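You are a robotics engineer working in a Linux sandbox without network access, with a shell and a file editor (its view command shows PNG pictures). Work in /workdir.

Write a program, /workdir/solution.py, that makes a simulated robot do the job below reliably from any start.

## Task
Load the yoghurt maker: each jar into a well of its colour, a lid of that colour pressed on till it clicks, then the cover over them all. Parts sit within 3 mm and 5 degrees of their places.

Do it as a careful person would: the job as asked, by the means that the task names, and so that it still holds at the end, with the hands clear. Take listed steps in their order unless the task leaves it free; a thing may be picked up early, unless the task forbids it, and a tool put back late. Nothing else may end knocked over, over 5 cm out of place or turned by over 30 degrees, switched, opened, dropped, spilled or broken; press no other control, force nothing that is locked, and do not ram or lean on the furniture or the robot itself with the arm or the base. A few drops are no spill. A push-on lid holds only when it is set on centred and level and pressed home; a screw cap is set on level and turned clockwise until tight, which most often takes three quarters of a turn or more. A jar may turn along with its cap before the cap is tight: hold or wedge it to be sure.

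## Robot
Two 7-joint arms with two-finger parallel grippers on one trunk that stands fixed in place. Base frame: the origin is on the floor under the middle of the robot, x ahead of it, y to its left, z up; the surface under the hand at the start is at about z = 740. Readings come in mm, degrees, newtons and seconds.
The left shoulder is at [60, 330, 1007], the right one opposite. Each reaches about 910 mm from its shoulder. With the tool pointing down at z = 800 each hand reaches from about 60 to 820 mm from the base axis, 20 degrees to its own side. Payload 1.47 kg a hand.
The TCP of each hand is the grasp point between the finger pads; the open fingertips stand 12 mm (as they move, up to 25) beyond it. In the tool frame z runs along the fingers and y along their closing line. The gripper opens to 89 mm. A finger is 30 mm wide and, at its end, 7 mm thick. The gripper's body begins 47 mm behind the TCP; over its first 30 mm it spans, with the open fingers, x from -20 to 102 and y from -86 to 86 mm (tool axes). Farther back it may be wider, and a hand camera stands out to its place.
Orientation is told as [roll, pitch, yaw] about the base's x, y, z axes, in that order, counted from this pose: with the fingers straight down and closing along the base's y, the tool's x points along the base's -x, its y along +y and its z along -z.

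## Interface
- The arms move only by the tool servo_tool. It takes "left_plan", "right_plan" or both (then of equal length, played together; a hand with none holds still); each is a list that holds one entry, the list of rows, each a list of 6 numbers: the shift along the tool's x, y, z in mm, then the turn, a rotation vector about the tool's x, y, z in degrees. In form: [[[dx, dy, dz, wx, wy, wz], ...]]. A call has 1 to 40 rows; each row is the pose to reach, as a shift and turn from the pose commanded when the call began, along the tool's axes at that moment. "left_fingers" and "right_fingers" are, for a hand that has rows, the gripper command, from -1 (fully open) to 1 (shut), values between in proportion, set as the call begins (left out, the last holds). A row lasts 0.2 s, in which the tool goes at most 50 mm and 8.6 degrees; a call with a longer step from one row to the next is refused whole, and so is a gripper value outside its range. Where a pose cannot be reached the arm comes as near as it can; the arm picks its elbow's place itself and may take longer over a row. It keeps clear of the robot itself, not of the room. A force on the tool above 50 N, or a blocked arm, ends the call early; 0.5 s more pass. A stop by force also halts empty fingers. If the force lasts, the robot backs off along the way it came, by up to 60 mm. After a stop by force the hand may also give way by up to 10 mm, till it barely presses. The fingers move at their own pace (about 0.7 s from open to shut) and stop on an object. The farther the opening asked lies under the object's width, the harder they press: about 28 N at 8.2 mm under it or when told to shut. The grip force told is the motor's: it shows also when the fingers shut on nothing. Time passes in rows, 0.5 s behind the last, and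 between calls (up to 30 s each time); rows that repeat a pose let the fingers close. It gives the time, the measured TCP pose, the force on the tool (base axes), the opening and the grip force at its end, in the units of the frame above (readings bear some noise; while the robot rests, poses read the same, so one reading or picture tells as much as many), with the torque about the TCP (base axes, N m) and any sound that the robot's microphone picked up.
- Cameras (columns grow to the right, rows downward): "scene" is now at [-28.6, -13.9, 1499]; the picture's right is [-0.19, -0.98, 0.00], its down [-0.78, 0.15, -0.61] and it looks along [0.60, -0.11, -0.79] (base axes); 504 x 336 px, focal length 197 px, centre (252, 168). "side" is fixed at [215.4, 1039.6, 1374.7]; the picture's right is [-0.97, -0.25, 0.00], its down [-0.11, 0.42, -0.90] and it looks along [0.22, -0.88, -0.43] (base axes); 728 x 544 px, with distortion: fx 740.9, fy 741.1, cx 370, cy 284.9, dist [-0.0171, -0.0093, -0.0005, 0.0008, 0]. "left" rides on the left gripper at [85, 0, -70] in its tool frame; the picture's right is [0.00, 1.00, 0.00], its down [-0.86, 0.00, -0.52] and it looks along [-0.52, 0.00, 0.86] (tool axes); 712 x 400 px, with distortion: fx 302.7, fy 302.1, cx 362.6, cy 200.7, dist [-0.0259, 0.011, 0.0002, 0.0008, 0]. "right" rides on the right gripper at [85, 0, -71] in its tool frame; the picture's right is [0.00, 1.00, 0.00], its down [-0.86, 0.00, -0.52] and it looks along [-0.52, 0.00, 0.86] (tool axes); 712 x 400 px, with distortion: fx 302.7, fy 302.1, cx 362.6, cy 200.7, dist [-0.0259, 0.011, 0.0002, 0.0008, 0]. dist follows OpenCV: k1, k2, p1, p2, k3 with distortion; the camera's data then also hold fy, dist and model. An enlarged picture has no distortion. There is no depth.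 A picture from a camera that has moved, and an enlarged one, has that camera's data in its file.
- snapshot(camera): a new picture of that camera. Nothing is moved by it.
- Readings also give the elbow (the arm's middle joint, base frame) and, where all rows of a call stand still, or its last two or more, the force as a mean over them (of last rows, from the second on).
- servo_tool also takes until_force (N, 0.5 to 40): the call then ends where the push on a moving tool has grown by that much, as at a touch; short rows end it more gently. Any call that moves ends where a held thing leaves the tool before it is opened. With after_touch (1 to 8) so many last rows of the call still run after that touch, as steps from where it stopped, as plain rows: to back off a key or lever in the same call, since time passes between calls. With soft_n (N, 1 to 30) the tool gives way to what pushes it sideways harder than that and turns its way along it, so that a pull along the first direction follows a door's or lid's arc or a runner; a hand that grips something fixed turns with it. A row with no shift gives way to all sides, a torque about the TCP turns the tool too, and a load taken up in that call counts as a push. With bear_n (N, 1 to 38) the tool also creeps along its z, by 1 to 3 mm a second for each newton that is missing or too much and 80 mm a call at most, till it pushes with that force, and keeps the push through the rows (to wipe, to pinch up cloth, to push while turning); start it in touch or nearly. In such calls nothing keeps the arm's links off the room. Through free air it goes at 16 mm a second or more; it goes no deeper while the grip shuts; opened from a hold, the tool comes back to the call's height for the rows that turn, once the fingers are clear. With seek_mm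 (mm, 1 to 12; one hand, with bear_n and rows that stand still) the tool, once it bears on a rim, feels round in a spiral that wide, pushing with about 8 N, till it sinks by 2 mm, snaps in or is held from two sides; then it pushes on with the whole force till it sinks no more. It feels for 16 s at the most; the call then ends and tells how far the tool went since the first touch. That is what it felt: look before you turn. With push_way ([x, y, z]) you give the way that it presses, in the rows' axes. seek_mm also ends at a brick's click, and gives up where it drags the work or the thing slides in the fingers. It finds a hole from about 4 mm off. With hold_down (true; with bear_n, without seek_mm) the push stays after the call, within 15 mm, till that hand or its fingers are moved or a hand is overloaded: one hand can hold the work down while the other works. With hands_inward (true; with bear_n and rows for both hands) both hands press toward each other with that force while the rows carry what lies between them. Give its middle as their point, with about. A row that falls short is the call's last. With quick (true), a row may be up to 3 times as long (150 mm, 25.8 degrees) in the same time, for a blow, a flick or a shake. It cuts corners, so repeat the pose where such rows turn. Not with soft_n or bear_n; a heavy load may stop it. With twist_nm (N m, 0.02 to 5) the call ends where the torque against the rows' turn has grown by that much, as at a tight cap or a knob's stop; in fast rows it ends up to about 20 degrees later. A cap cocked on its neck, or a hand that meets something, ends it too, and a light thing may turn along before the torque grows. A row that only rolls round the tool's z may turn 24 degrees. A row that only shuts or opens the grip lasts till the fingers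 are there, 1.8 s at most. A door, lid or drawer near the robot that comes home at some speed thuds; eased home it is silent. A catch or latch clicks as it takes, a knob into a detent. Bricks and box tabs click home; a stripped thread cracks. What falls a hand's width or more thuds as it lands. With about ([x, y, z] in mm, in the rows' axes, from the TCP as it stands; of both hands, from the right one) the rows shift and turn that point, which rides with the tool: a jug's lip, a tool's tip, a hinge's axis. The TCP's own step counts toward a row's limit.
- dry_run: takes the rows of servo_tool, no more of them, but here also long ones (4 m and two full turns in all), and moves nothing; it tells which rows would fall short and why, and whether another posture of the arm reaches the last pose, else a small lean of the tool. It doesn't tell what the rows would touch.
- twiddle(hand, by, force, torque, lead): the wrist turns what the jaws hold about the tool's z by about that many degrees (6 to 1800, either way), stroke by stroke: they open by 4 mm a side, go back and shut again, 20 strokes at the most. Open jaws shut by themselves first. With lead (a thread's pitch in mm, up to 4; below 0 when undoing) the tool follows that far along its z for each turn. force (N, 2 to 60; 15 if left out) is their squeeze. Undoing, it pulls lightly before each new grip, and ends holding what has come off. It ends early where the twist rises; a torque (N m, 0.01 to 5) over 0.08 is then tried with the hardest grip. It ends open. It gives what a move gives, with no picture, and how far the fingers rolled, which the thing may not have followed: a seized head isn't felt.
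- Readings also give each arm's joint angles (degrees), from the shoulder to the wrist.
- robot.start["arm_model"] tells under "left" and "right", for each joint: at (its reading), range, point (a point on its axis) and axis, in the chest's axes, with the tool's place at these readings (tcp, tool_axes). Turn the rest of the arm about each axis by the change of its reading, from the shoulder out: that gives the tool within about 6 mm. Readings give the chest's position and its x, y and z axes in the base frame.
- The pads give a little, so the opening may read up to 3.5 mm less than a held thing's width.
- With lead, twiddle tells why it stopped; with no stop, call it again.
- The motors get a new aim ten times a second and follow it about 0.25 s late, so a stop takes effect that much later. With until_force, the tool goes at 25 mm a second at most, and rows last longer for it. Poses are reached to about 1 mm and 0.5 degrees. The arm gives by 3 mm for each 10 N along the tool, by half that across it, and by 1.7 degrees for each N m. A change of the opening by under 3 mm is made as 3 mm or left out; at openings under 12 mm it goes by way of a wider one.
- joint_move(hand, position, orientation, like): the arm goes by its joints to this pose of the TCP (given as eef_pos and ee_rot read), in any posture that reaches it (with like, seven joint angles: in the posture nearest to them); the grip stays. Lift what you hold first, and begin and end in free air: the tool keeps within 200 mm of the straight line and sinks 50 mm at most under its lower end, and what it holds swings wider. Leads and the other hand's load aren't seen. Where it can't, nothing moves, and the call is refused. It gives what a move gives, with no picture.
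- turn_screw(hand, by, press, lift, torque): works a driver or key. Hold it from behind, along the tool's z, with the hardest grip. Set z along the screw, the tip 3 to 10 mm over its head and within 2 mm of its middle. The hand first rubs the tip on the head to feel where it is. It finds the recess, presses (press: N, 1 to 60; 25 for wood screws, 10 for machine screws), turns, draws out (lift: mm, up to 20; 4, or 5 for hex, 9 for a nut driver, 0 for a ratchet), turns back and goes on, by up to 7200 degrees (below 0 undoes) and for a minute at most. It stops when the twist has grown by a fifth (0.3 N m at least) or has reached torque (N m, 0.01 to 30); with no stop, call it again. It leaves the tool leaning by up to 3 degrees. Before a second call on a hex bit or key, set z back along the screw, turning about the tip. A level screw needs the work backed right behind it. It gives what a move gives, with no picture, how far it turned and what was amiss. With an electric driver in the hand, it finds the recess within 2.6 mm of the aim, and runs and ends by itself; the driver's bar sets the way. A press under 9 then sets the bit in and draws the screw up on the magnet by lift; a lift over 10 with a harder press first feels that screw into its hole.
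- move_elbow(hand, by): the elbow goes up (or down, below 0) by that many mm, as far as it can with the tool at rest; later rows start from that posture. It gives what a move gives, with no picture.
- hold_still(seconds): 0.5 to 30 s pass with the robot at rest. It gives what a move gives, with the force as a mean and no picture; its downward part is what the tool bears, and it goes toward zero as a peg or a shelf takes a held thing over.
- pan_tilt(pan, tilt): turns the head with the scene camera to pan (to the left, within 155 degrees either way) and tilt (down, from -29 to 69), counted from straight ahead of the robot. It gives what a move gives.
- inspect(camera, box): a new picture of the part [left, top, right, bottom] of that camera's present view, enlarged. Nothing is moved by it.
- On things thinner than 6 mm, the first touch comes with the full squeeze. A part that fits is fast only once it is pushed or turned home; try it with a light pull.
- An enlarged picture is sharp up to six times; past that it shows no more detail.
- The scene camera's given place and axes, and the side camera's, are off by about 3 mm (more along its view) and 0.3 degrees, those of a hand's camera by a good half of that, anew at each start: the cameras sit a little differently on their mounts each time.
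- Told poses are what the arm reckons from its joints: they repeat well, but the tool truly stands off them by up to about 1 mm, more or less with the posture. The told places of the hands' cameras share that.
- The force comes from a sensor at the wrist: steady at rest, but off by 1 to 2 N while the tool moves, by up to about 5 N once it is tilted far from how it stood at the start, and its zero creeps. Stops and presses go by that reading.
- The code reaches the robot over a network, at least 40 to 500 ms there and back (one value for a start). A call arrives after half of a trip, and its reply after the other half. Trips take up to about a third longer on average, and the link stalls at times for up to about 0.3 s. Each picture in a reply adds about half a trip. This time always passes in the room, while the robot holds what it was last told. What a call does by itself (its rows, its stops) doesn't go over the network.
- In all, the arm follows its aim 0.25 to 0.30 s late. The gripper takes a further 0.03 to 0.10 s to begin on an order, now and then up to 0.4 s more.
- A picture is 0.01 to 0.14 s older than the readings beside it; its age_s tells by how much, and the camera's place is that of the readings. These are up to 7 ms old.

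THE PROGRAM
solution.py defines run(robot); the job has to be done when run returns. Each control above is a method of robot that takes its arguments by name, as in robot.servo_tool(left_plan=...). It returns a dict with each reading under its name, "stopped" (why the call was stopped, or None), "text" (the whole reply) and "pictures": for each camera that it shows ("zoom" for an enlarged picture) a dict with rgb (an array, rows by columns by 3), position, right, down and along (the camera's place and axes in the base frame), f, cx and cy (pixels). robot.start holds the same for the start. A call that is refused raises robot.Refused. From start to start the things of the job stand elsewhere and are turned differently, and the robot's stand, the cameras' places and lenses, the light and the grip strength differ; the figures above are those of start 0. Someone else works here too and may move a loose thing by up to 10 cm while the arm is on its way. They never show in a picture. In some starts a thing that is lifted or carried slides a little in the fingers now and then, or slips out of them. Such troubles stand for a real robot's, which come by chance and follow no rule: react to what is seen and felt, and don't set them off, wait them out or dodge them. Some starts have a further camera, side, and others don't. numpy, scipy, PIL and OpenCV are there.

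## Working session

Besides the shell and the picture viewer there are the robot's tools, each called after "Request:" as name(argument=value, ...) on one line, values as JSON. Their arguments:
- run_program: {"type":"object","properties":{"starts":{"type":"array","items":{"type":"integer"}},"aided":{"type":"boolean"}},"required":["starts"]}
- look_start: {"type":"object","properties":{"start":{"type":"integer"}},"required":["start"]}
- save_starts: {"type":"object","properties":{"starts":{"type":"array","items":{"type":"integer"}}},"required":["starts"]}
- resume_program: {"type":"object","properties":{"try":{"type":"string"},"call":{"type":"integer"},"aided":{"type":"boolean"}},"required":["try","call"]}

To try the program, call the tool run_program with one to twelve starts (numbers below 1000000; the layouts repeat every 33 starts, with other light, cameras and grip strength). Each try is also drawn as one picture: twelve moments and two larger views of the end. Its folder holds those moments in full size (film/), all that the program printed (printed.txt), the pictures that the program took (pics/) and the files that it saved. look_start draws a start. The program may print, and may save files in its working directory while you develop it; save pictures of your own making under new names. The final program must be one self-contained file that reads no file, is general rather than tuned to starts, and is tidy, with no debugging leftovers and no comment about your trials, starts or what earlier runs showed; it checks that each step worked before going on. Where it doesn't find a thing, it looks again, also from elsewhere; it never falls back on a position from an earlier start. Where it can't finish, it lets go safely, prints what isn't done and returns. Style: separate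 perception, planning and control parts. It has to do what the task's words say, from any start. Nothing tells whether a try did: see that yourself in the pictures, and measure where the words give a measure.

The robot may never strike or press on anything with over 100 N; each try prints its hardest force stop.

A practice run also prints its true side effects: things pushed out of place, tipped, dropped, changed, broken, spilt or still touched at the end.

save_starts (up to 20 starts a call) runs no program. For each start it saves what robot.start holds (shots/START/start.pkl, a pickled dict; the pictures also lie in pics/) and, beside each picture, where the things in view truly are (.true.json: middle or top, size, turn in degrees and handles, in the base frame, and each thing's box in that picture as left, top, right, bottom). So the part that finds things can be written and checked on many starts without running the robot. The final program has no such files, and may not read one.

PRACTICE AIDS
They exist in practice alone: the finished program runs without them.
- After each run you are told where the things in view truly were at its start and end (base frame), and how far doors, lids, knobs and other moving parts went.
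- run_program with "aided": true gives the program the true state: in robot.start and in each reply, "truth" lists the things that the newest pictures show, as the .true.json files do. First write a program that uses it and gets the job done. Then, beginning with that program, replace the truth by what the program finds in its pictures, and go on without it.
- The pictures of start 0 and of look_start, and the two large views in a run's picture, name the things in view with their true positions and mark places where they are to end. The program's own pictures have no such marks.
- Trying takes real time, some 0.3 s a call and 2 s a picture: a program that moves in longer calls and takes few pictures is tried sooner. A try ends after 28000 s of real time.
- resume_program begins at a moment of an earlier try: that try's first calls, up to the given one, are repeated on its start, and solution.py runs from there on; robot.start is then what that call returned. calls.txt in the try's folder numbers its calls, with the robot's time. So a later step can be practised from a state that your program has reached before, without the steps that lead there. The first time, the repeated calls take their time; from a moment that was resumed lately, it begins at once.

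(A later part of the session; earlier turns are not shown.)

```bash
cd /workdir; cat src/2_planning.py
```

```text
# ======================================================================================
# Planning: which part next, with which hand, held how, and along which way
# A pose is [x, y, z, heading, tilt] of the TCP, see attitude().
# ======================================================================================

TILTS = np.arange(-15.0, 56.0, 5.0)
TURNS = np.arange(-110.0, 111.0, 5.0)          # headings, counted from the arm's own direction
MAX_TILT = {"jar": 55.0, "lid": 40.0, "cover": 45.0}
MAX_SEATING_TILT = {"jar": 35.0, "lid": 35.0, "cover": 45.0}
LIFT = {"jar": 85.0, "lid": 45.0, "cover": 120.0}   # rise over a spot that must be in reach
NO_WAY = 1000.0
STAGING_COST = 9.0
WRIST_R = 50.0


class Reach:
    """An arm's reach, from the lengths in the robot's own arm model."""

    def __init__(self, model, chest):
        points = np.array(model["point"])
        self.shoulder = points[0] + chest
        self.length = np.linalg.norm(points[3] - points[0]) + np.linalg.norm(points[4] - points[3])
        to_tcp = np.array(model["tcp"]) - points[4]
        self.tool = abs(to_tcp @ model["axis"][6])
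        self.offset = np.sqrt(to_tcp @ to_tcp - self.tool ** 2)

    def wrist(self, tcp, axes):
        z = axes[..., 2]
        out = tcp - self.tool * z - self.shoulder
        across = out - (out * z).sum(-1, keepdims=True) * z
        return self.shoulder + out - self.offset * unit(across)

    def spare(self, tcp, axes):
        """How much farther the arm could stretch."""
        return self.length - np.linalg.norm(self.wrist(tcp, axes) - self.shoulder, axis=-1)

    def direction(self, point):
        return np.degrees(np.arctan2(point[1] - self.shoulder[1], point[0] - self.shoulder[0]))


def box_points(low, high, spacing):
    """Points on a box's faces."""
    axes = [np.linspace(a, b, int(np.ceil((b - a) / spacing)) + 1) for a, b in zip(low, high)]
    grid = np.stack(np.meshgrid(*axes), axis=-1).reshape(-1, 3)
    return grid[(np.isclose(grid, low) | np.isclose(grid, high)).any(axis=1)]


@functools.lru_cache(maxsize=None)
def hand_points(opening, spacing):
    """Points on the hand's surface, in the tool frame."""
    boxes = [*finger_boxes(opening),
             ((-20, -45, -77), (20, 45, -47)), ((-30, -opening / 2 - 30, -92), (30, opening / 2 + 30, -77)),
             ((-38, -52, -150), (38, 52, -92)), ((-56, -17, -125), (-30, 17, -77)),
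             ((-38, -38, -285), (38, 38, -150))]
    points = [box_points(low, high, spacing if i < 4 else max(spacing, 7 if i < 11 else 13))
              for i, (low, high) in enumerate(boxes)]
    camera = box_points((-14, -14, -14), (14, 14, 14), 7)
    points.append(Rotation.from_euler("y", -31, degrees=True).apply(camera) + (91.5, 0, -82))
    points.append(np.linspace((88, 0, -80), (38, 0, -111), 6))
    return np.vstack(points)


def grasp_offset(kind, tilt):
    """Where the underside of a part lies in the tool frame when it is held at that tilt."""
    sin, cos = np.sin(np.radians(tilt)), np.cos(np.radians(tilt))
    along = float(np.clip(-tilt / 4.5, -8, 8))      # the part's axis crosses the fingertips here
    corner = ((FINGER_HALF_WIDTH - FINGER_CORNER_R) * abs(sin) + along * sin
              + FINGER_CORNER_R * (1 - cos))
    height = {"jar": 29.0, "lid": 2.2 + corner, "cover": COVER_H + 3.0 + corner}[kind]
    return np.array([along - height * sin, 0, fingertip(GRIP_WIDTH[kind]) + height * cos])


def holding_pose(base, offset, heading, tilt):
    """The pose that puts the point `offset` of the tool frame at `base`."""
    return np.array([*(base - attitude(heading, tilt) @ offset), heading, tilt])


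def raised(pose, by):
    return pose + [0, 0, by, 0, 0]


def column_gaps(points, columns):
    """Distance of each point (rows) from each column (last axis); below 0 inside it."""
    out = np.hypot(points[..., 0, None] - columns[:, 0], points[..., 1, None] - columns[:, 1])
    out -= columns[:, 2]
    over = points[..., 2, None] - columns[:, 4]
    return np.where((out > 0) & (over > 0), np.hypot(out, over), np.maximum(out, over))


def penalty(value, least, ample, weight):
    """0 where the value is ample, `weight` where it is the least allowed, NO_WAY under that."""
    return np.where(value < least, NO_WAY, weight * np.clip((ample - value) / (ample - least), 0, 1) ** 2)


class Stances:
    """The ways (tilt by heading) for one hand to hold a part at one spot, with their costs.

    `fixed` columns are always in the way; `others` only when cost() is told so.
    """

    def __init__(self, reach, room, kind, base, seating, fixed, others=(), barred=()):
        self.headings = reach.direction(base) + TURNS
        others = np.reshape(others, (-1, 5))
        columns = np.vstack([others, fixed])
        gaps = np.full((len(TILTS), len(TURNS), len(columns)), 15.0)
        self.own = np.full(gaps.shape[:2], NO_WAY)
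        opening = GRIP_WIDTH[kind] + (RELEASE_GAP if seating else APPROACH_GAP[kind])
        limit = (MAX_SEATING_TILT if seating else MAX_TILT)[kind]
        for i, tilt in enumerate(TILTS[TILTS <= limit]):
            axes = attitude(self.headings, tilt)
            tcp = base - axes @ grasp_offset(kind, tilt)
            spare = np.minimum(reach.spare(tcp, axes), reach.spare(tcp + LIFT[kind] * UP, axes) + 4)
            ok = np.flatnonzero(spare > 0)
            if not len(ok):
                continue
            axes, tcp = axes[ok], tcp[ok]
            wrist = reach.wrist(tcp, axes)
            coarse = hand_points(opening, 12) @ axes.transpose(0, 2, 1) + tcp[:, None]
            space = np.minimum(room.clearance(coarse).min(axis=1), room.clearance(wrist) - WRIST_R)
            self.own[i, ok] = (penalty(spare[ok], 10, 40, 4) + penalty(space, 5, 25, 12)
                               + (tilt / (25 if tilt > 0 else 10)) ** 2 + (TURNS[ok] / 80) ** 2)
            local = hand_points(opening, 4)
            height = tcp[0, 2] + local @ axes[0, 2]
            points = local @ axes.transpose(0, 2, 1) + tcp[:, None]
            for k, column in enumerate(columns):
                low = height < column[4] + 15
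                extent = flat_distance(points[0, low], base).max() if low.any() else -1e3
                gap = column_gaps(wrist, column[None])[:, 0] - WRIST_R
                if flat_distance(column, base) < extent + column[2] + 15:
                    gap = np.minimum(gap, column_gaps(points[:, low], column[None]).min(axis=(1, 2)))
                gaps[i, ok, k] = np.minimum(gap, 15)
        for point, heading, tilt in barred:
            if flat_distance(point, base) < 15:
                self.own[np.ix_(abs(TILTS - tilt) < 3, abs(self.headings - heading) < 13)] = NO_WAY
        self.gaps = gaps[..., :len(others)]
        self.fixed_gap = gaps[..., len(others):].min(axis=-1)

    def costs(self, present=()):
        gap = self.fixed_gap
        if np.any(present):
            gap = np.minimum(gap, self.gaps[..., present].min(axis=-1))
        return self.own + penalty(gap, 2.5, 10, 8)

    def heading(self, tilt_index, present=()):
        return self.headings[self.costs(present)[tilt_index].argmin()]


@dataclass
class Transfer:
    """One hand takes a part and sets it into `seat`, or down at `spot` to be taken anew."""
    side: str
    part: Part
    tilt: float
    pick_heading: float
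    place_heading: float
    seat: Seat = None
    spot: np.ndarray = None


class Planner:
    def __init__(self, reaches):
        self.reaches = reaches
        self.barred = {side: [] for side in SIDES}

    def bar(self, side, point, heading, tilt):
        """Rule out a stance that the arm turned out not to manage."""
        self.barred[side].append((point.copy(), heading, tilt))

    def stances(self, world, kind, base, seating, fixed, others=()):
        return {side: Stances(reach, world.room, kind, base, seating, fixed, others, self.barred[side])
                for side, reach in self.reaches.items()}

    def next_transfer(self, world, kind, parts):
        """The first step of the cheapest order in which to seat these parts, or None.

        Parts still lying about and parts already seated both hem the hand in, so the order
        matters; all orders are searched.
        """
        seats = world.maker.vacant(kind)
        places = [world.maker.part_in(seat) for seat in seats]
        fixed = world.columns(without=parts)
        others = [p.columns()[0] for p in parts + places]
        table = [self.stances(world, kind, p.base, p in places, fixed, others) for p in parts + places]
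        count = len(parts)

        @functools.lru_cache(maxsize=None)
        def by_tilt(index, present):
            mask = np.array(present)
            return np.array([table[index][side].costs(mask).min(axis=1) for side in SIDES])

        def options(present):
            for i in np.flatnonzero(present[:count]):
                lifted = present[:i] + (False,) + present[i + 1:]
                for j in range(count, len(present)):
                    if not present[j] and places[j - count].colour == parts[i].colour:
                        pick, place = by_tilt(i, lifted), by_tilt(j, lifted)
                        crowding = 0.1 * sum(present[:count])
                        staged = (pick.min() + place.min() + crowding
                                  + STAGING_COST * (1 + 3 * parts[i].times_staged))
                        rest = remaining(lifted[:j] + (True,) + lifted[j + 1:])
                        late = 2.0 * parts[i].setbacks * sum(lifted[:count])
                        for cost, direct in (((pick + place).min(), True), (staged, False)):
                            yield cost + rest + late, cost, i, j, lifted, direct

        @functools.lru_cache(maxsize=None)
        def remaining(present):
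            return min((option[0] for option in options(present)), default=0.0)

        for _, cost, i, j, lifted, direct in sorted(options((True,) * count + (False,) * len(seats))):
            if cost >= NO_WAY:
                continue
            mask = np.array(lifted)
            if direct:
                total = by_tilt(i, lifted) + by_tilt(j, lifted)
                hand, t = np.unravel_index(total.argmin(), total.shape)
                side = SIDES[hand]
                return Transfer(side, parts[i], TILTS[t], table[i][side].heading(t, mask),
                                table[j][side].heading(t, mask), seat=seats[j - count])
            transfer = self.staging(world, parts[i], table[i], mask, by_tilt(i, lifted), by_tilt(j, lifted))
            if transfer:
                return transfer
        return None

    def staging(self, world, part, pick_stances, mask, pick, place):
        """A transfer to a free spot of the table from which the part can then be seated."""
        fixed = world.columns(without=[part])
        best_cost, best = NO_WAY, None
        for spot in self.free_spots(world, part):
            stances = self.stances(world, part.kind, spot, False, fixed)
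            there = np.array([stances[side].costs().min(axis=1) for side in SIDES])
            first = pick + there
            cost = first.min() + (there + place).min()
            if cost < best_cost:
                hand, t = np.unravel_index(first.argmin(), first.shape)
                side = SIDES[hand]
                best_cost, best = cost, Transfer(side, part, TILTS[t], pick_stances[side].heading(t, mask),
                                                 stances[side].heading(t), spot=spot)
        return best

    def free_spots(self, world, part, most=10):
        """Roomy spots among those where parts have stood, the handiest for both arms first."""
        known = np.array(world.known_table)[:, :2]
        grid = np.mgrid[known[:, 0].min():known[:, 0].max():10, known[:, 1].min():known[:, 1].max():10]
        grid = grid.reshape(2, -1).T
        faces = ConvexHull(known).equations
        grid = grid[(grid @ faces[:, :2].T + faces[:, 2] < 0).all(axis=1)]
        spots = np.column_stack([grid, np.full(len(grid), world.table_z)])
        space = column_gaps(spots, world.columns(without=[part])).min(axis=1) - RADIUS[part.kind]
        far = np.max([flat_distance(spots, reach.shoulder) for reach in self.reaches.values()], axis=0)
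        merit = np.minimum(space, 45) - 0.3 * np.maximum(far - 620, 0) - 0.02 * flat_distance(spots, part.base)
        chosen = []
        for index in np.argsort(-merit):
            if space[index] > 14 and all(flat_distance(spots[index], s) > 35 for s in chosen):
                chosen.append(spots[index])
                if len(chosen) == most:
                    break
        return chosen

    def route(self, world, side, start, goal, opening, load=None):
        """Poses that lead from start to goal over everything: up, across and down, or None.

        `load` is (part, its underside in the tool frame) when the hand carries something.
        """
        reach = self.reaches[side]
        points = hand_points(round(opening), 12)
        if load:
            part, offset = load
            rim = RADIUS[part.kind] * level(np.arange(0, 360, 10.0)) @ attitude(0, start[4])
            points = np.vstack([points, offset + rim])
        columns = world.columns(without=[load[0]] if load else [])

        def survey(poses):
            axes = attitude(poses[:, 3], poses[:, 4])
            cloud = points @ axes.transpose(0, 2, 1) + poses[:, None, :3]
            wrist = reach.wrist(poses[:, :3], axes)
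            over = np.minimum(column_gaps(cloud, columns).min(axis=(1, 2)), cloud[..., 2].min(axis=1) - world.table_z)
            space = np.minimum(world.room.clearance(cloud).min(axis=1), world.room.clearance(wrist) - WRIST_R)
            return over, space, reach.spare(poses[:, :3], axes)

        for pulled_in in (0, 80):
            for height in np.arange(min(start[2], goal[2]), world.table_z + 360, 8.0):
                first, last = raised(start, max(height - start[2], 0)), raised(goal, max(height - goal[2], 0))
                middle = (first + last) / 2
                middle[:3] -= pulled_in * level(reach.direction(middle))
                over, space, spare = survey(np.vstack([np.linspace(first, middle, 14), np.linspace(middle, last, 14)]))
                if (over.min() > 16 and spare.min() > min(4, spare[0] - 1)
                        and space.min() > min(20, space[0] - 2, space[-1] - 2)):
                    return [first, middle, last, goal] if pulled_in else [first, last, goal]
        return None
```

```bash
cd /workdir; cat dev/base.py; cat dev/cam.py; cat dev/plan_test.py; cat dev/g3.py; cat dev/g4.py
```

```text
import numpy as np, pickle, json
from scipy.spatial.transform import Rotation as Rot
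R0=np.diag([-1.,1,-1])
def rot(rpy): return Rot.from_euler('xyz',rpy,degrees=True).as_matrix()@R0
def ori(head,tilt):
    """camera side toward heading (deg); fingers lean toward heading by tilt"""
    return Rot.from_euler('z',head+180,degrees=True).as_matrix()@Rot.from_euler('y',tilt,degrees=True).as_matrix()@R0
class Dev:
    def __init__(s,robot):
        s.robot=robot; s.r=robot.start; s.truth=robot.start.get('truth')
    def pose(s,h): return np.array(s.r[h+'_eef_pos']),rot(s.r[h+'_ee_rot'])
    def show(s,h,tag=''):
        r=s.r
        extra=[l for l in r['text'].split('\n') if not l.startswith(('left_','right_','chest','time_s','head')) and 'joints allow' not in l]
        print(tag,h,r['time_s'],r[h+'_eef_pos'],r[h+'_ee_rot'],'F',r[h+'_force'],'M',r[h+'_moment'],'o',r[h+'_opening'],r[h+'_grip_force'],'q',r[h+'_joint angles'],[e[:110] for e in extra])
    def move(s,h,p,R=None,f=None,step=40,hold=0,tag='',**kw):
        p0,Ra=s.pose(h); Rb=Ra if R is None else R
        d=Ra.T@(np.array(p,float)-p0); w=Rot.from_matrix(Ra.T@Rb).as_rotvec(degrees=True)
        n=min(40-hold,int(max(np.linalg.norm(d)/step,np.linalg.norm(w)/7))+1)
        rows=[list(np.r_[d,w]*(i+1)/n) for i in range(n)]
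        rows+=rows[-1:]*hold
        kw[h+'_plan']=[rows]
        if f is not None: kw[h+'_fingers']=f
        s.r=s.robot.servo_tool(**kw); s.show(h,tag); return s.r
    def grip(s,h,f):
        s.r=s.robot.servo_tool(**{h+'_plan':[[[0]*6]*5],h+'_fingers':f}); s.show(h,'grip')
    def snap(s,c,box=None):
        r=s.robot.snapshot(camera=c) if box is None else s.robot.inspect(camera=c,box=box)
        if r.get('truth'): s.truth=r['truth']
        return r
    def tell(s,near,d=60):
        for t in s.truth:
            if np.linalg.norm(np.array(t['centre'][:2])-near[:2])<d: print('   T',t['name'],t['centre'],t['size'],'tilt',t['tilt'],t['foot_top_z'],{k:v for k,v in t.items() if k not in('name','centre','size','tilt','foot_top_z','yaw','box')})
    def fine(s,h,p,R=None,**kw):
        s.move(h,p,R,**kw)
        for i in range(2):
            p0,R0_=s.pose(h)
            if np.linalg.norm(p0-p)<.4: break
            s.move(h,p,R,tag='fine')
    def init_cmd(s,h): s.cmd=s.pose(h)
    def go(s,h,p,R=None,f=None,step=40,hold=0,tag='',quiet=False,**kw):
        p0,Ra=s.cmd; Rb=Ra if R is None else R
        d=Ra.T@(np.array(p,float)-p0); w=Rot.from_matrix(Ra.T@Rb).as_rotvec(degrees=True)
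        n=min(40-hold,int(max(np.linalg.norm(d)/step,np.linalg.norm(w)/7))+1)
        rows=[list(np.r_[d,w]*(i+1)/n) for i in range(n)]
        rows+=rows[-1:]*hold
        kw[h+'_plan']=[rows]
        if f is not None: kw[h+'_fingers']=f
        s.r=r=s.robot.servo_tool(**kw)
        s.cmd=s.pose(h) if r['stopped'] or 'bear_n' in kw else (np.array(p,float),Rb)
        extra=[l[:230] if 'changed by' not in l else 'STOP' for l in r['text'].split('\n') if not l.startswith(('left_','right_','chest','time_s','head')) and 'joints allow' not in l]
        if not quiet: print(tag,r['time_s'],r[h+'_eef_pos'],'err',(s.pose(h)[0]-p).round(1),'F',r[h+'_force'],'M',r[h+'_moment'],extra)
import numpy as np, cv2, json
from scipy.optimize import least_squares
from scipy.ndimage import map_coordinates, gaussian_filter
class Cam:
        d=json.load(open(path+'.json')); s.d=d
        s.rgb=cv2.imread(path+'.png')[:,:,::-1].astype(np.float32)
        s.p=np.array(d['position']); s.R=np.array([d['right'],d['down'],d['along']])
        s.f=d['f']; s.fy=d.get('fy',s.f); s.cx=d['cx']; s.cy=d['cy']; s.k=d.get('dist',[0]*5)
    def proj(s,P):
        c=(np.asarray(P,float)-s.p)@s.R.T; x=c[...,0]/c[...,2]; y=c[...,1]/c[...,2]
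        k1,k2,p1,p2,k3=s.k; r=x*x+y*y; g=1+r*(k1+r*(k2+r*k3))
        return np.stack([s.f*(x*g+2*p1*x*y+p2*(r+2*x*x))+s.cx-.5, s.fy*(y*g+p1*(r+2*y*y)+2*p2*x*y)+s.cy-.5],-1)
    def samp(s,P):
        uv=s.proj(P); return np.stack([map_coordinates(s.rgb[:,:,i],[uv[...,1],uv[...,0]],order=1) for i in range(3)],-1)
def circ(c,r,n=90):
    a=np.linspace(0,2*np.pi,n); return np.asarray(c,float)+np.stack([r*np.cos(a),r*np.sin(a),0*a],1)
def over(cam,curves,box,sc=4):
    l,t,r,b=box; im=cv2.resize(cam.rgb[t:b,l:r,::-1].astype(np.uint8),None,fx=sc,fy=sc,interpolation=cv2.INTER_CUBIC)
    for P in curves:
        for u in (cam.proj(P)+.5-[l,t])*sc-.5: cv2.circle(im,(int(round(u[0])),int(round(u[1]))),1,(0,255,0),-1)
    return im
import sys,time,pickle,json
exec(open('/workdir/src/0_model.py').read()); exec(open('/workdir/src/2_planning.py').read())
sys.path.insert(0,'/workdir/dev')
import os; os.chdir('/workdir/dev')
from g4 import truth
COL={'blueberry':'blue','maple':'yellow','strawberry':'red'}
TB=pickle.load(open('table.pkl','rb'))
def fake_room(xe,ye):
    cell=5.; corner=(200,-750); X,Y=np.mgrid[200:1150:cell,-750:600:cell]; H=np.zeros_like(X)
    H[(X>xe+268)&(Y>ye+3)]=905
    card=(X>xe+410)&(X<xe+640)&(Y>ye-450)&(Y<ye-20); H[card]=740+(X[card]-xe-410)*1.2
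    return Room(corner,cell,H,740.)
def make(n):
    T=truth(n); s=pickle.load(open(f'../shots/{n}/start.pkl','rb'))
    M=[t for t in T if t['name']=='yoghurt maker'][0]
    maker=Maker([*M['centre'][:2],740],M['yaw']+270,['blue','yellow','red','yellow','blue','red','yellow'])
    loose=[]
    for t in T:
        k=t['name'].split(); 
        if k[-1]=='maker': continue
        loose.append(Part(k[-1],'' if k[-1]=='cover' else COL.get(k[0],k[0]),np.array([*t['centre'][:2],740.])))
    xe,ye=TB[n]; xe=30+50*round((xe-30)/50); ye=40+50*round((ye-40)/50)
    w=World(maker,loose,fake_room(xe,ye),[p.base.copy() for p in loose]+[maker.base])
    return w,Planner({h:Reach(s['arm_model'][h],np.array(s['chest position'])) for h in SIDES})
if __name__=='__main__':
  for n in map(int,sys.argv[1:]):
    w,P=make(n); t0=time.time(); out=[]
    for kind in ('jar','lid','cover'):
        while w.maker.vacant(kind):
            tr=P.next_transfer(w,kind,[p for p in w.loose if p.kind==kind])
            if tr is None: out.append('STUCK '+str([p.base[:2] for p in w.loose if p.kind==kind])); break
            dest=w.maker.place(tr.seat) if tr.seat else tr.spot
            off=grasp_offset(kind,tr.tilt)
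            r=P.route(w,tr.side,holding_pose(tr.part.base,off,tr.pick_heading,tr.tilt),holding_pose(dest,off,tr.place_heading,tr.tilt),GRIP_WIDTH[kind],(tr.part,off))
            out.append(f"{tr.side[0]}{tr.tilt:.0f}({tr.pick_heading:.0f},{tr.place_heading:.0f})>{tr.seat.well if tr.seat else 'S'}"+('' if r else 'NOROUTE'))
            if tr.seat: tr.seat.filled=True; w.loose.remove(tr.part)
            else: tr.part.base=tr.spot; tr.part.times_staged+=1
        out.append('|')
    print(n,w.maker.base[:2],f'{time.time()-t0:.0f}s',' '.join(out),flush=True)
from cam import *
from base import rot
from scipy.spatial.transform import Rotation as Rot
from scipy.ndimage import gaussian_filter1d
import pickle
np.set_printoptions(precision=2,suppress=True,linewidth=170)
def lines(m):
    # (start,end,outward dir) for the finger on +y
    z1,z2,x3,y4,y5=m
    return [([16,47.7,z1],[16,50.5,z1],[0,0,1]),([-11,44.4,z2],[11,44.4,z2],[0,-1,0]),([x3,44.4,7],[x3,44.4,-20],[0,-1,0]),([16,y4,9],[16,y4,-2],[0,1,0]),([16,y5,-8],[16,y5,-20],[0,1,0])]
def pts(m):
    P=[];T=[];O=[];I=[]
    for sg in (1,-1):
        for i,(a,b,o) in enumerate(lines(m)):
            a,b,o=[np.array(v,float)*[1,sg,1] for v in (a,b,o)]
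            for t in np.linspace(0,1,8 if i==0 else 16): P.append(a+(b-a)*t);T.append((b-a)/np.linalg.norm(b-a));O.append(o);I.append(i)
    return map(np.array,(P,T,O,I))
def setp(c,x):
    c.p=c.p0+x[:3]; c.R=c.R0@Rot.from_rotvec(x[3:6],degrees=True).as_matrix()
def edges(c,m,reach):
    P,T,O,I=pts(m); u=c.proj(P); t=c.proj(P+T*.1)-u; t/=np.linalg.norm(t,axis=1)[:,None]; n=t[:,::-1]*[1,-1]
    n*=np.sign(((c.proj(P+O*.1)-u)*n).sum(1))[:,None]
    s=np.arange(-reach,reach+.01,.25); q=u[:,None]+n[:,None]*s[None,:,None]
    g=map_coordinates(c.g,[q[...,1],q[...,0]],order=1); d=gaussian_filter1d(g,3,axis=1,order=1,mode='nearest')
    j=d[:,1:-1].argmax(1)+1; k=np.arange(len(j)); a,b,e=d[k,j-1],d[k,j],d[k,j+1]
    off=s[j]+.25*np.clip(.5*(a-e)/(a-2*b+e-1e-9),-1,1)
    return u+n*off[:,None],n,b>3
cs=[]
for n in range(33):
    s=pickle.load(open(f'../shots/{n}/start.pkl','rb'))
    for h in ('left','right'):
        c=Cam(f'../shots/{n}/pics/000_{h}'); R=rot(s[h+'_ee_rot']); c.Rt=R; c.pt=np.array(s[h+'_eef_pos'])
        c.p0=R.T@(c.p-c.pt); c.R0=c.R@R; c.g=c.rgb.mean(2); c.x=np.zeros(6); c.h=h; c.n=n; cs.append(c)
m=np.array([12,10.6,-15,51.4,52.3])
SR=.25
for it,reach in enumerate((14,8,4,3,3,3)):
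    for c in cs:
        setp(c,c.x); c.e=edges(c,m,reach); P=next(pts(m))
        def f(x):
            setp(c,x); return np.r_[((c.proj(P)-c.e[0])*c.e[1]).sum(1)[c.e[2]],x[3:]/SR*.5]
        r=least_squares(f,c.x,loss='soft_l1',f_scale=.3); c.x=r.x; setp(c,c.x); c.rms=np.median(abs(r.fun))
    def g(v):
        P=next(pts([v[0],10.6,v[1],v[2],v[3]])); return np.concatenate([((c.proj(P)-c.e[0])*c.e[1]).sum(1)[c.e[2]] for c in cs])
    def gg(v):
        P=next(pts([v[0],10.6,v[1],v[2],v[3]])); o=[]
        for c in cs:
            setp(c,c.x+np.r_[v[4],0,v[5],0,0,0]); o.append(((c.proj(P)-c.e[0])*c.e[1]).sum(1)[c.e[2]])
        return np.r_[np.concatenate(o),(v[1]+15)*300]
    r=least_squares(gg,np.r_[m[[0,2,3,4]],0,0],loss='soft_l1',f_scale=.3); m[[0,2,3,4]]=r.x[:4]
    for c in cs: c.x+=np.r_[r.x[4],0,r.x[5],0,0,0]
    print(m,np.median([c.rms for c in cs]))
for h in ('left','right'):
    X=np.array([np.r_[c.x,c.p0+c.x[:3]] for c in cs if c.h==h]); print(h,'mean',X.mean(0),'sd',X.std(0))
    print(X[:3])
pickle.dump({(c.n,c.h):c.x for c in cs},open('fcal.pkl','wb'))
from cam import *
from base import rot
import pickle
np.set_printoptions(precision=2,suppress=True,linewidth=170)
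def truth(n):
    th={}
    for c in ('scene','left','right','side'):
        for t in json.load(open(f'../shots/{n}/pics/000_{c}.true.json'))['things']: th[(t['name'],tuple(t['centre']))]=t
    return list(th.values())
COL={'blueberry':'blue','maple':'yellow','strawberry':'red'}
if __name__=='__main__':
    from collections import defaultdict
    S=defaultdict(list)
    prof=defaultdict(list)
    for n in range(33):
        T=truth(n); M=np.array([t for t in T if t['name']=='yoghurt maker'][0]['centre'],float)
        for h in ('left','right'):
            c=Cam(f'../shots/{n}/pics/000_{h}')
            def get(P):
                uv=c.proj(P)
                if (uv<5).any() or (uv[...,0]>706).any() or (uv[...,1]>395).any(): return None
                v=np.median(c.samp(P),0)
                return None if v.max()<60 else v
            tab=get(np.array([[M[0]-135,M[1]+y,740] for y in np.linspace(-130,130,40)]))
            if tab is None: continue
            def ch(v): l=np.log(v+8); return np.array([l[0]-l[1],l[2]-l[1],np.log(v.max()+8)])
            S['table_abs'].append(ch(tab))
            w=get(circ([M[0],M[1],778],20,12))
            if w is not None: S['white'].append(ch(w)-ch(tab))
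            for t in T:
                p=np.array(t['centre'],float); k=t['name'].split()[0]
                if t['name'].endswith('lid'):
                    v=get(circ([p[0],p[1],755],14,12))
                    if v is not None: S['lid '+k].append(ch(v)-ch(tab))
                elif t['name'].endswith('jar'):
                    d=c.p[:2]-p[:2]; a=np.arctan2(d[1],d[0])+np.linspace(-.8,.8,15)
                    v=get(np.stack([p[0]+26*np.cos(a),p[1]+26*np.sin(a),0*a+764],1))
                    if v is not None and np.linalg.norm(d)>150: S['label '+k].append(ch(v)-ch(tab))
                    v=get(circ([p[0],p[1],790],10,12))
                    if v is not None: S['yog '+k].append(ch(v)-ch(tab))
    for k in sorted(S): v=np.array(S[k]); print(f'{k:18s}',len(v),*[np.percentile(v[:,i],[1,10,50,90,99]) for i in range(3)])
```

View /workdir/shots/13/pics/000_scene.png

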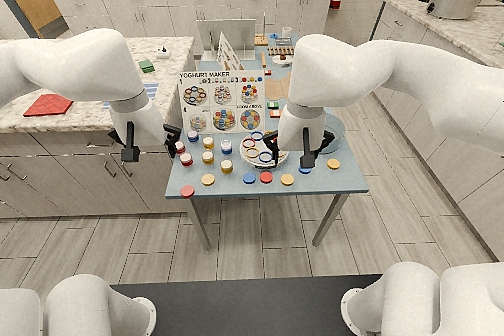

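View /workdir/shots/13/pics/000_left.png

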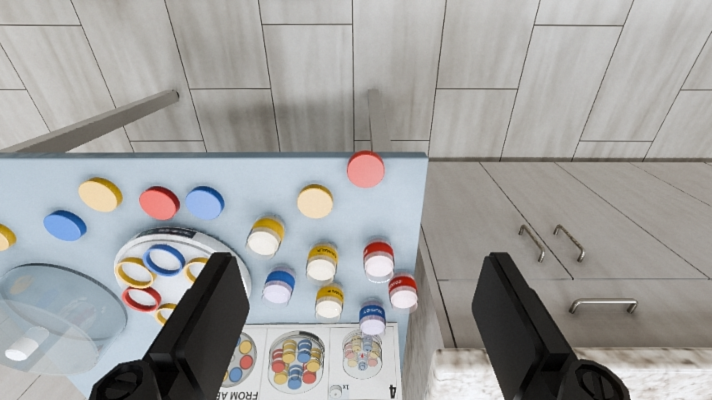

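```bash
cd /workdir; cat dev/g5.py; cat solution.py | sed -n 45,120p; ls runs/006_start0/pics | head -60; cat runs/006_start0/printed.txt | cut -c1-260 | head -70
```

```text
from cam import *
from base import rot
from scipy.spatial.transform import Rotation as Rot
from scipy.ndimage import gaussian_filter1d
import pickle,re
from g4 import truth
np.set_printoptions(precision=2,suppress=True,linewidth=170)
W={'red':np.array([1,-1,0.]),'yellow':np.array([.5,.5,-1]),'blue':np.array([-1,0,1.]),'lum':np.ones(3)/3}
def find(c,P,T,I,w,reach,thr=3):
    u=c.proj(P); t=c.proj(P+T*.1)-u; t/=np.linalg.norm(t,axis=1)[:,None]; n=t[:,::-1]*[1,-1]
    n*=np.sign(((c.proj(P+I*.1)-u)*n).sum(1))[:,None]
    s=np.arange(-reach,reach+.01,.25); q=u[:,None]+n[:,None]*s[None,:,None]
    g=map_coordinates(c.rgb@w,[q[...,1],q[...,0]],order=1); d=gaussian_filter1d(g,3,axis=1,order=1,mode='nearest')*4
    j=d[:,1:-1].argmax(1)+1; k=np.arange(len(j)); a,b,e=d[k,j-1],d[k,j],d[k,j+1]
    off=s[j]+.25*np.clip(.5*(a-e)/(a-2*b+e-1e-9),-1,1)
    ok=(b>thr)&(u>6).all(1)&(u[:,0]<705)&(u[:,1]<393)&(b>=a)&(b>=e)
    ok&=map_coordinates(c.mn,[u[:,1],u[:,0]],order=0)>55
    return u+n*off[:,None],n,ok
def arc(c,p,r,z,face,lim=.25,n=48):
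    a=np.arange(n)*2*np.pi/n; N=np.stack([np.cos(a),np.sin(a),0*a],1); P=np.array([p[0],p[1],z])+r*N
    v=c.p-P; v[:,2]=0; v/=np.linalg.norm(v,axis=1)[:,None]
    return N[(N*v).sum(1)*face>lim]
def load(path):
    c=Cam(path); c.mn=cv2.erode(c.rgb.max(2),np.ones((9,9))); c.p0=c.p.copy(); c.R0=c.R.copy(); return c
def setp(c,x):
    c.p=c.p0+c.R0.T@x[:3]; c.R=Rot.from_rotvec(x[3:6],degrees=True).as_matrix()@c.R0
if __name__=='__main__':
    G=dict(lr=28,lrt=27.5,lz=14.6,ri=27.2,ro=32,rf=38,rc=76,jr=26,j0=11,j1=35)
    keys=list(G)
    RC=['blue','yellow','red','yellow','blue','red','yellow']
    views=[('005_start0',f) for f in ('008_right','010_right','014_left','016_left','019_left','021_left','031_right','034_right','043_left','046_left','048_left','053_left')]+[('004_start0',f) for f in ('000_left','000_right','004_right','008_right','010_right','014_right')]
    cs=[load(f'../runs/{r}/pics/{f}') for r,f in views]
    for c,(r,f) in zip(cs,views): c.h=0 if 'left' in f else 1; c.f_=f; c.r_=r
    T=truth(0); COL={'blueberry':'blue','maple':'yellow','strawberry':'red'}
    T=[t for t in T if 'cover' not in t['name']]
    obj0=np.array([t['centre'][:2] for t in T],float)
    x0=np.r_[np.zeros(12),[G[k] for k in keys],obj0.ravel(),177.7,np.zeros(3*len(cs))]
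    def unpack(x):
        g=dict(zip(keys,x[12:12+len(keys)])); o=x[12+len(keys):12+len(keys)+obj0.size].reshape(-1,2); yaw=x[12+len(keys)+obj0.size]; d=x[-3*len(cs):].reshape(-1,3)
        for c,e in zip(cs,d): setp(c,x[6*c.h:6*c.h+6]); c.p=c.p+e
        return g,o,yaw,d
    def circles(t,p,g,yaw):
        k=t['name'].split()[0]
        if t['name'].endswith('lid'): return [(p,g['lr'],740,1,-1,0,k),(p,g['lrt'],740+g['lz'],-1,-1,0,k)]
        if t['name'].endswith('jar'): return [(p,g['jr'],740+g['j0'],1,0,1,COL[k]),(p,g['jr'],740+g['j1'],1,0,-1,COL[k])]
        out=[]
        for i in range(7):
            a=np.radians(yaw+i*360/7); q=p+g['rc']*np.array([np.cos(a),np.sin(a)])
            out+=[(q,g['ro'],790,-1,-1,0,RC[i]),(q,g['ro'],740+g['rf'],1,-1,0,RC[i]),(q,g['ri'],790,1,1,0,RC[i]),(q,g['ri'],740+g['rf'],-1,1,0,RC[i])]
        return out
    x=x0.copy()
    for reach in (10,6,3,2.5):
        g,o,yaw,d=unpack(x); obs=[]
        for ci,c in enumerate(cs):
            for ti,t in enumerate(T):
                late=c.r_=='005_start0' and int(c.f_[:3])>25
                if late and t['centre'][:2]==[429,230]: continue
                if late and int(c.f_[:3])>50 and t['centre'][:2]==[403,147]: continue
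                if (np.r_[o[ti],760]-c.p)@c.R[2]<40: continue
                if t['name'].endswith('jar') and np.linalg.norm(o[ti]-c.p[:2])<.45*(c.p[2]-760): continue
                for k,(p,r,z,face,ir,iz,col) in enumerate(circles(t,o[ti],g,yaw)):
                    N=arc(c,p,r,z,face,n=24 if 'maker' in t['name'] else 48)
                    if not len(N): continue
                    P=np.r_[p,z]+r*N; e,n,ok=find(c,P,np.cross([0,0,1],N),N*ir+[0,0,iz],W[col],min(reach,max(2.5,.02*reach*3000/np.linalg.norm(P[0]-c.p)*1.5)))
                    if ok.sum()>3: obs.append((ci,ti,k,N[ok],e[ok],n[ok]))
        def f(x):
            g,o,yaw,d=unpack(x); C=[circles(t,o[i],g,yaw) for i,t in enumerate(T)]; out=[]
            for ci,c in enumerate(cs):
                ob=[b for b in obs if b[0]==ci]
                P=np.vstack([np.r_[C[ti][k][0],C[ti][k][2]]+C[ti][k][1]*N for _,ti,k,N,e,n in ob])
                out.append(((c.proj(P)-np.vstack([b[4] for b in ob]))*np.vstack([b[5] for b in ob])).sum(1))
            return np.r_[np.concatenate(out),(o-obj0).ravel()*.5,d.ravel()*.5]
        r=least_squares(f,x,loss='cauchy',f_scale=.4,max_nfev=12); x=r.x
        g,o,yaw,d=unpack(x); print({k:round(float(v),2) for k,v in g.items()},np.median(abs(r.fun)),len(r.fun))
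    print(x[:12],yaw); print((o-obj0).T); print(d.T)
    s=pickle.load(open('../shots/0/start.pkl','rb'))
    for c in cs:
        if c.f_.startswith('000'):
            h=c.f_[4:]; setp(c,x[6*c.h:6*c.h+6]); R=rot(s[h+'_ee_rot']); print(h,R.T@(c.p-s[h+'_eef_pos']),Rot.from_matrix((c.R0@R).T@(c.R@R)).as_rotvec(degrees=True))
    pickle.dump(x[:12],open('ba0.pkl','wb'))
        rows=[list(np.r_[d,w]*(i+1)/n) for i in range(n)]
        rows+=rows[-1:]*hold
        kw[h+'_plan']=[rows]
        if f is not None: kw[h+'_fingers']=f
        s.r=r=s.robot.servo_tool(**kw)
        s.cmd=s.pose(h) if r['stopped'] or 'bear_n' in kw else (np.array(p,float),Rb)
        extra=[l[:230] if 'changed by' not in l else 'STOP' for l in r['text'].split('\n') if not l.startswith(('left_','right_','chest','time_s','head')) and 'joints allow' not in l]
        if not quiet: print(tag,r['time_s'],r[h+'_eef_pos'],'err',(s.pose(h)[0]-p).round(1),'F',r[h+'_force'],'M',r[h+'_moment'],extra)
def run(robot):
    D=Dev(robot); h='left'; D.init_cmd(h); R=ori(-15,0)
    a=np.radians(177.6+5*360/7); w=np.array([580+76*np.cos(a),-152+76*np.sin(a)])
    for off in ([1.5,0],[-2.5,0],[0,2.5],[0,-3.5],[3.5,0],[5,0]):
        D.go(h,[*(w+off),850],R,tag=f'JAR {off}')
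        D.go(h,[*(w+off),826],R,step=1.5,until_force=5)
        D.go(h,[*(w+off),850],R,quiet=True); D.snap(h); D.tell(w,10)
    D.go(h,[*(w+off),826],R,step=1.5,until_force=5)
    D.go(h,D.cmd[0],None,bear_n=8,seek_mm=6,hold=5,tag='seek'); D.snap(h); D.tell(w,10); D.tell(np.array([580,-152]),10)
    D.go(h,D.cmd[0],None,f=-.55,hold=4)
    D.go(h,[*w,900],R); D.snap(h); D.tell(w,10)
    D.go(h,[402,16,900],ori(0,0),f=-.7,quiet=True)
    D.go(h,[402,16,790],quiet=True); D.go(h,[402,16,763.5],step=10)
    D.go(h,D.cmd[0],None,f=1,hold=4)
    D.go(h,[402,16,900],quiet=True); D.go(h,[*w,900],R,quiet=True)
    for off in ([0,0],[1,0],[-1,0],[0,1],[0,-1],[2,0],[-2,0],[0,2],[0,-2],[3,0],[0,3]):
        D.go(h,[*(w+off),872],R,tag=f'LID {off}')
        D.go(h,[*(w+off),852],R,step=1.5,until_force=4)
        D.go(h,[*(w+off),872],R,quiet=True); D.snap(h); D.tell(w,10)
    D.go(h,[*(w+off),852],R,step=1.5,until_force=4)
    D.go(h,D.cmd[0],None,bear_n=8,seek_mm=5,hold=5,tag='seek'); D.snap(h); D.tell(w,10)
    D.go(h,D.cmd[0],None,bear_n=25,hold=10,tag='bear'); D.snap(h); D.tell(w,10)
    D.go(h,D.cmd[0],None,hold=3,tag='rest')
    D.go(h,D.cmd[0],None,f=-.6,hold=4)
    D.go(h,[*w,900],R); D.snap(h); D.tell(w,10)
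000_left.json
000_left.png
000_right.json
000_right.png
000_scene.json
000_scene.png
000_side.json
000_side.png
016_left.json
016_left.png
022_right.json
022_right.png
023_zoom.json
023_zoom.png
025_right.json
025_right.png
026_zoom.json
026_zoom.png
030_left.json
030_left.png
035_left.json
035_left.png
038_left.json
038_left.png
041_left.json
041_left.png
050_left.json
050_left.png
055_right.json
055_right.png
056_zoom.json
056_zoom.png
060_left.json
060_left.png
065_left.json
065_left.png
068_left.json
068_left.png
080_left.json
080_left.png
084_left.json
084_left.png
088_right.json
088_right.png
092_right.json
092_right.png
098_right.json
098_right.png
100_right.json
100_right.png
103_right.json
103_right.png
105_right.json
105_right.png
107_right.json
107_right.png
110_right.json
110_right.png
113_right.json
113_right.png
 left 3.2 [419.9, 329.8, 1059.5] [0.2, 0.2, 90.0] F [0.3, 0.0, -0.4] M [-0.01, 0.04, -0.01] o 88.8 0.2 q [17.9, -24.0, -14.6, 124.2, -5.8, 79.3, -84.3] []
 left 6.4 [429.6, 230.6, 899.9] [-0.1, 0.3, -179.8] F [0.2, 0.1, -0.1] M [-0.02, 0.02, 0.0] o 88.8 0.0 q [9.5, -11.7, 5.5, 141.2, 1.3, 50.2, 14.3] []
 right 9.6 [400.1, -300.2, 1059.6] [0.1, 0.1, -90.1] F [0.1, 0.1, 0.1] M [-0.01, 0.0, 0.0] o 88.8 0.1 q [31.2, -29.2, -20.3, 127.1, -9.8, 80.5, -75.1] []
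 right 12.8 [399.4, -300.3, 1060.7] [-0.1, 0.1, 179.8] F [-0.1, 0.1, 0.0] M [-0.02, 0.0, -0.01] o 88.8 0.0 q [13.9, -27.3, -7.0, 127.3, -3.2, 79.8, 8.4] []
 left 13.8 [428.4, 229.7, 830.6] [-0.1, 0.0, -180.0] F [-0.1, 0.0, 0.1] M [0.0, -0.01, 0.0] o 88.8 0.1 q [9.4, -3.1, 5.9, 145.7, 0.4, 37.5, 15.0] []
fine left 14.7 [429.7, 230.1, 829.0] [-0.1, 0.0, -180.0] F [0.2, -0.2, 0.1] M [0.02, 0.03, 0.0] o 88.8 0.0 q [9.3, -2.8, 5.8, 145.6, 0.3, 37.1, 14.9] []
fine left 15.5 [428.5, 230.3, 830.1] [-0.1, 0.0, -180.0] F [-0.1, 0.0, -0.1] M [0.01, -0.02, 0.0] o 88.8 0.1 q [9.4, -3.1, 5.9, 145.8, 0.4, 37.3, 14.9] []
 left 16.9 [429.4, 229.8, 795.2] [-0.1, 0.0, -180.0] F [0.2, -0.3, 0.4] M [0.05, 0.02, 0.0] o 88.8 0.1 q [9.3, 2.6, 5.8, 146.8, -0.6, 30.6, 15.7] []
fine left 17.7 [429.3, 229.8, 795.3] [-0.1, 0.0, -180.0] F [0.1, 0.1, 0.3] M [-0.01, 0.01, 0.0] o 88.8 0.0 q [9.3, 2.5, 5.8, 146.8, -0.6, 30.6, 15.7] []
fine left 18.5 [428.3, 230.3, 794.2] [0.4, -0.1, -180.0] F [0.3, 0.2, 0.2] M [-0.02, 0.04, 0.0] o 88.8 0.1 q [9.1, 2.5, 5.8, 147.1, 0.3, 30.3, 14.7] []
grip left 20.5 [428.3, 230.2, 794.4] [0.5, 0.0, -180.0] F [0.3, 0.3, 0.1] M [-0.02, 0.02, 0.01] o 52.0 27.4 q [9.1, 2.5, 5.8, 147.1, 0.5, 30.3, 14.6] []
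 left 22.3 [429.2, 230.1, 900.2] [0.0, -0.1, -180.0] F [-0.3, 0.1, -1.4] M [-0.01, -0.04, 0.0] o 52.0 27.9 q [9.2, -11.5, 5.8, 140.9, 1.5, 50.7, 14.0] []
 left 24.6 [428.6, 59.6, 959.7] [-0.1, -0.1, -179.9] F [-0.2, 0.1, -1.7] M [-0.02, -0.04, 0.0] o 52.0 28.3 q [17.9, -1.8, 18.2, 120.2, 0.6, 61.7, 35.8] []
 right 27.8 [429.2, -199.5, 1049.7] [0.3, 0.0, 89.9] F [0.2, -0.1, 0.0] M [0.01, 0.04, 0.01] o 88.8 0.2 q [2.4, -17.5, 14.7, 120.5, 4.5, 76.8, 105.5] []
 right 30.2 [428.8, -130.8, 979.8] [-0.2, -58.7, 90.2] F [0.9, -1.4, 0.8] M [0.02, 0.08, 0.13] o 88.8 0.1 q [8.7, -11.5, -6.2, 141.2, 65.2, 68.1, 55.6] []
 left 34.2 [430.0, 60.2, 960.1] [0.0, -0.1, -90.1] F [0.3, 0.0, -1.4] M [0.0, 0.04, 0.0] o 52.0 27.8 q [16.4, -1.8, 19.5, 120.1, 0.8, 61.6, 125.3] []
 right 36.8 [399.8, -399.9, 1049.5] [0.1, -0.2, 89.7] F [0.1, 0.0, -0.1] M [-0.01, 0.03, -0.01] o 88.8 0.2 q [-9.5, -25.7, -1.8, 128.0, -0.6, 77.8, 79.2] []
 left 41.0 [600.1, -79.2, 900.5] [-0.2, 0.1, 165.2] F [-0.2, 0.1, -1.7] M [-0.01, -0.02, 0.0] o 52.0 27.9 q [23.2, 49.8, 26.3, 58.3, -20.6, 75.9, 31.3] []
 left 42.1 [600.0, -78.2, 853.1] [0.2, -0.1, 164.6] F [-0.1, -0.2, -0.7] M [0.03, -0.01, 0.0] o 52.0 27.8 q [22.3, 51.6, 25.7, 63.2, -21.0, 69.5, 31.3] []
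fine left 42.9 [599.8, -78.6, 851.8] [-0.4, -0.2, 165.1] F [-0.3, 0.2, -1.6] M [-0.02, -0.05, -0.01] o 52.0 27.8 q [22.9, 52.0, 25.3, 62.5, -21.3, 70.1, 31.9] []
fine left 43.8 [599.6, -78.8, 853.5] [0.1, 0.3, 165.1] F [0.0, 0.1, -1.7] M [-0.02, 0.01, 0.0] o 52.0 27.8 q [22.4, 51.1, 25.5, 64.0, -21.1, 68.9, 32.0] []
 left 47.3 [600.3, -79.2, 832.2] [0.2, 0.3, 165.1] F [-0.2, 0.1, 0.2] M [-0.09, 0.05, 0.0] o 52.0 27.5 q [22.5, 52.5, 25.0, 65.0, -21.4, 66.5, 32.2] ['stopped in row 14 (left hand): the force on the tool changed by as much as was asked; the commanded pose now 
   T strawberry yoghurt jar [601.0, -79.0, 810.0] [52.0, 52.0, 64.0] tilt 0 [778.0, 842.0] {}
grip left 49.2 [600.3, -79.2, 832.2] [0.2, 0.3, 165.1] F [-0.3, 0.1, 0.0] M [-0.02, -0.04, 0.0] o 69.2 0.0 q [22.5, 52.5, 25.0, 65.0, -21.4, 66.4, 32.2] []
 left 50.8 [600.0, -78.7, 900.4] [-0.1, -0.4, 164.7] F [-0.1, 0.0, -0.4] M [0.0, -0.01, 0.0] o 69.2 0.1 q [23.8, 50.1, 25.3, 57.4, -19.6, 76.6, 30.2] []
   T strawberry yoghurt jar [601.0, -79.0, 810.0] [52.0, 52.0, 64.0] tilt 0 [778.0, 842.0] {}
 left 52.9 [401.6, 15.4, 898.8] [0.1, 0.1, -179.8] F [-0.4, -0.1, -0.1] M [0.0, -0.05, 0.0] o 75.2 0.1 q [12.4, 4.1, 30.6, 124.6, -2.7, 51.7, 44.9] []
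 left 54.1 [402.1, 16.4, 790.7] [0.0, 0.0, -179.9] F [-0.1, 0.2, 0.3] M [-0.03, -0.01, -0.01] o 75.2 0.1 q [15.4, 17.6, 26.9, 129.4, -13.6, 35.6, 52.4] []
fine left 54.9 [401.7, 15.6, 789.2] [0.0, 0.1, -179.9] F [-0.1, 0.2, 0.0] M [-0.04, -0.01, 0.0] o 75.2 0.1 q [15.6, 17.8, 26.8, 129.4, -13.8, 35.3, 52.7] []
fine left 55.7 [402.1, 16.4, 790.5] [0.1, 0.1, -179.9] F [0.1, 0.1, 0.0] M [-0.02, 0.02, -0.01] o 75.2 0.0 q [15.4, 17.5, 26.9, 129.5, -13.6, 35.4, 52.4] []
 left 57.0 [401.9, 16.2, 763.2] [0.0, -0.1, 179.7] F [-0.3, 0.1, 0.0] M [-0.01, -0.05, 0.0] o 75.2 0.0 q [17.0, 21.6, 24.8, 129.4, -16.9, 32.0, 54.4] []
grip left 59.0 [401.9, 16.1, 763.4] [0.0, -0.1, 179.7] F [0.0, -0.1, 0.2] M [0.02, 0.0, 0.0] o 55.6 27.8 q [17.0, 21.6, 24.8, 129.4, -16.9, 32.0, 54.4] []
 left 60.8 [402.6, 15.6, 900.3] [-0.1, -0.2, -179.9] F [0.2, -0.2, 0.0] M [0.04, 0.02, 0.01] o 55.6 28.1 q [12.8, 4.3, 30.2, 124.0, -2.7, 52.5, 44.6] []
 left 64.6 [428.5, 59.4, 1000.0] [0.2, -0.1, -90.3] F [0.0, 0.1, 0.0] M [-0.02, 0.0, 0.0] o 55.6 27.3 q [9.4, -4.1, 26.1, 115.6, 1.9, 67.8, 124.5] []
 right 67.7 [429.4, -99.8, 950.0] [-0.9, -79.7, 91.0] F [1.4, -2.0, 0.3] M [0.02, 0.04, 0.2] o 88.8 0.0 q [8.7, 3.7, -9.1, 142.3, 84.1, 82.3, 34.2] []
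 right 71.1 [399.3, -401.3, 1048.9] [0.0, -0.3, 89.8] F [0.2, -0.1, -0.2] M [0.01, 0.04, 0.0] o 88.8 0.0 q [-9.8, -25.8, -1.8, 128.2, -0.5, 77.6, 78.9] []
 left 75.3 [600.0, -77.9, 899.4] [-0.2, -0.1, 165.2] F [0.1, 0.0, -0.1] M [0.0, 0.02, 0.0] o 55.6 28.0 q [19.5, 51.6, 33.8, 57.9, -26.7, 77.3, 33.7] []
 left 77.0 [601.7, -78.3, 876.2] [-0.1, 0.0, 165.2] F [-0.4, -0.2, -0.1] M [0.03, -0.06, 0.0] o 55.6 27.5 q [19.2, 52.6, 33.2, 60.0, -27.0, 74.3, 34.0] []
fine left 78.6 [599.3, -79.1, 873.2] [0.3, 0.0, 164.7] F [-0.2, 0.2, 0.1] M [-0.03, -0.02, 0.0] o 55.6 27.9 q [18.7, 52.2, 33.5, 61.4, -26.8, 73.2, 33.7] []
fine left 79.4 [599.6, -77.9, 875.0] [-0.2, -0.1, 165.2] F [0.2, 0.3, 0.2] M [-0.04, 0.04, 0.0] o 55.6 28.1 q [19.1, 52.2, 33.2, 61.0, -26.9, 73.9, 34.2] []
 left 84.8 [599.7, -78.7, 855.6] [-0.2, -0.1, 165.2] F [-0.2, 0.1, 0.8] M [-0.01, -0.01, 0.0] o 55.6 27.0 q [19.1, 53.3, 32.6, 62.2, -27.2, 71.6, 34.5] ['stopped in row 24 (left hand): the force on the tool changed by as much as was asked; the commanded pose n
   T strawberry yoghurt jar [600.0, -79.0, 810.0] [52.0, 52.0, 64.0] tilt 0 [778.0, 842.0] {}
   T red jar lid [600.0, -79.0, 840.0] [56.0, 56.0, 15.0] tilt 0 [832.0, 848.0] {}
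push left 86.3 [599.7, -78.8, 855.5] [-0.2, -0.1, 165.2] F [0.2, 0.0, 2.5] M [-0.02, 0.05, 0.01] o 55.6 27.9 q [19.1, 53.3, 32.6, 62.2, -27.2, 71.5, 34.5] []
push left 87.8 [600.0, -79.1, 855.5] [-0.1, 0.0, 165.2] F [-0.4, 0.3, 5.1] M [0.0, 0.03, 0.0] o 55.6 28.2 q [19.1, 53.4, 32.6, 62.2, -27.2, 71.5, 34.5] []
push left 89.2 [600.2, -79.2, 855.4] [-0.1, 0.0, 165.2] F [-1.4, 1.1, 6.5] M [0.05, 0.06, 0.0] o 55.6 27.7 q [19.2, 53.5, 32.6, 62.0, -27.2, 71.6, 34.5] []
push left 90.5 [600.1, -79.4, 855.5] [-0.1, 0.1, 165.2] F [-0.6, 0.9, 7.6] M [0.01, 0.02, 0.0] o 55.6 27.7 q [19.1, 53.3, 32.6, 62.3, -27.3, 71.3, 34.6] []
push left 92.0 [600.3, -79.5, 855.4] [-0.1, 0.1, 165.3] F [-1.3, 1.8, 10.2] M [0.04, 0.06, 0.0] o 55.6 27.1 q [19.1, 53.3, 32.5, 62.3, -27.3, 71.2, 34.6] []
push left 93.4 [600.4, -79.6, 855.4] [-0.1, 0.2, 165.3] F [-1.8, 2.0, 11.4] M [0.05, 0.01, 0.0] o 55.6 27.6 q [19.1, 53.3, 32.5, 62.4, -27.3, 71.1, 34.7] []
push left 94.8 [600.5, -79.5, 855.3] [0.0, 0.3, 165.2] F [-1.8, 1.3, 12.5] M [0.04, 0.03, 0.0] o 55.6 27.9 q [19.0, 53.2, 32.6, 62.6, -27.3, 70.9, 34.6] []
push left 96.2 [600.4, -79.4, 854.4] [-0.1, 0.2, 165.3] F [-2.6, 3.1, 14.4] M [0.11, 0.1, 0.0] o 55.6 28.0 q [19.1, 53.3, 32.5, 62.4, -27.3, 71.0, 34.7] ['heard: snap']
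push left 97.6 [600.5, -79.6, 854.4] [-0.1, 0.3, 165.3] F [-3.4, 3.4, 15.6] M [0.12, 0.05, 0.01] o 55.6 27.5 q [19.2, 53.4, 32.4, 62.4, -27.3, 71.0, 34.7] []
time_s: 97.6
left_eef_pos: [600.5, -79.6, 854.4]
left_ee_rot: [-0.1, 0.3, 165.3]
left_force: [-3.4, 3.4, 15.6]
left_mean force: [-3.39, 3.53, 15.5]
left_moment: [0.12, 0.05, 0.01]
left_opening: 55.6
left_grip_force: 27.5
left_joint angles: [19.2, 53.4, 32.4, 62.4, -27.3, 71.0, 34.7]
left_elbow: [298.0, 217.9, 1146.2]
right_eef_pos: [399.0, -400.8, 1048.7]
right_ee_rot: [0.0, -0.3, 89.8]
right_force: [0.3, 0.0, -0.3]
right_mean force: [0.42, -0.03, -0.25]
right_moment: [0.0, 0.07, 0.01]
right_opening: 88.8
right_grip_force: 0.1
right_joint angles: [-9.8, -25.8, -1.8, 128.2, -0.5, 77.6, 78.9]
```

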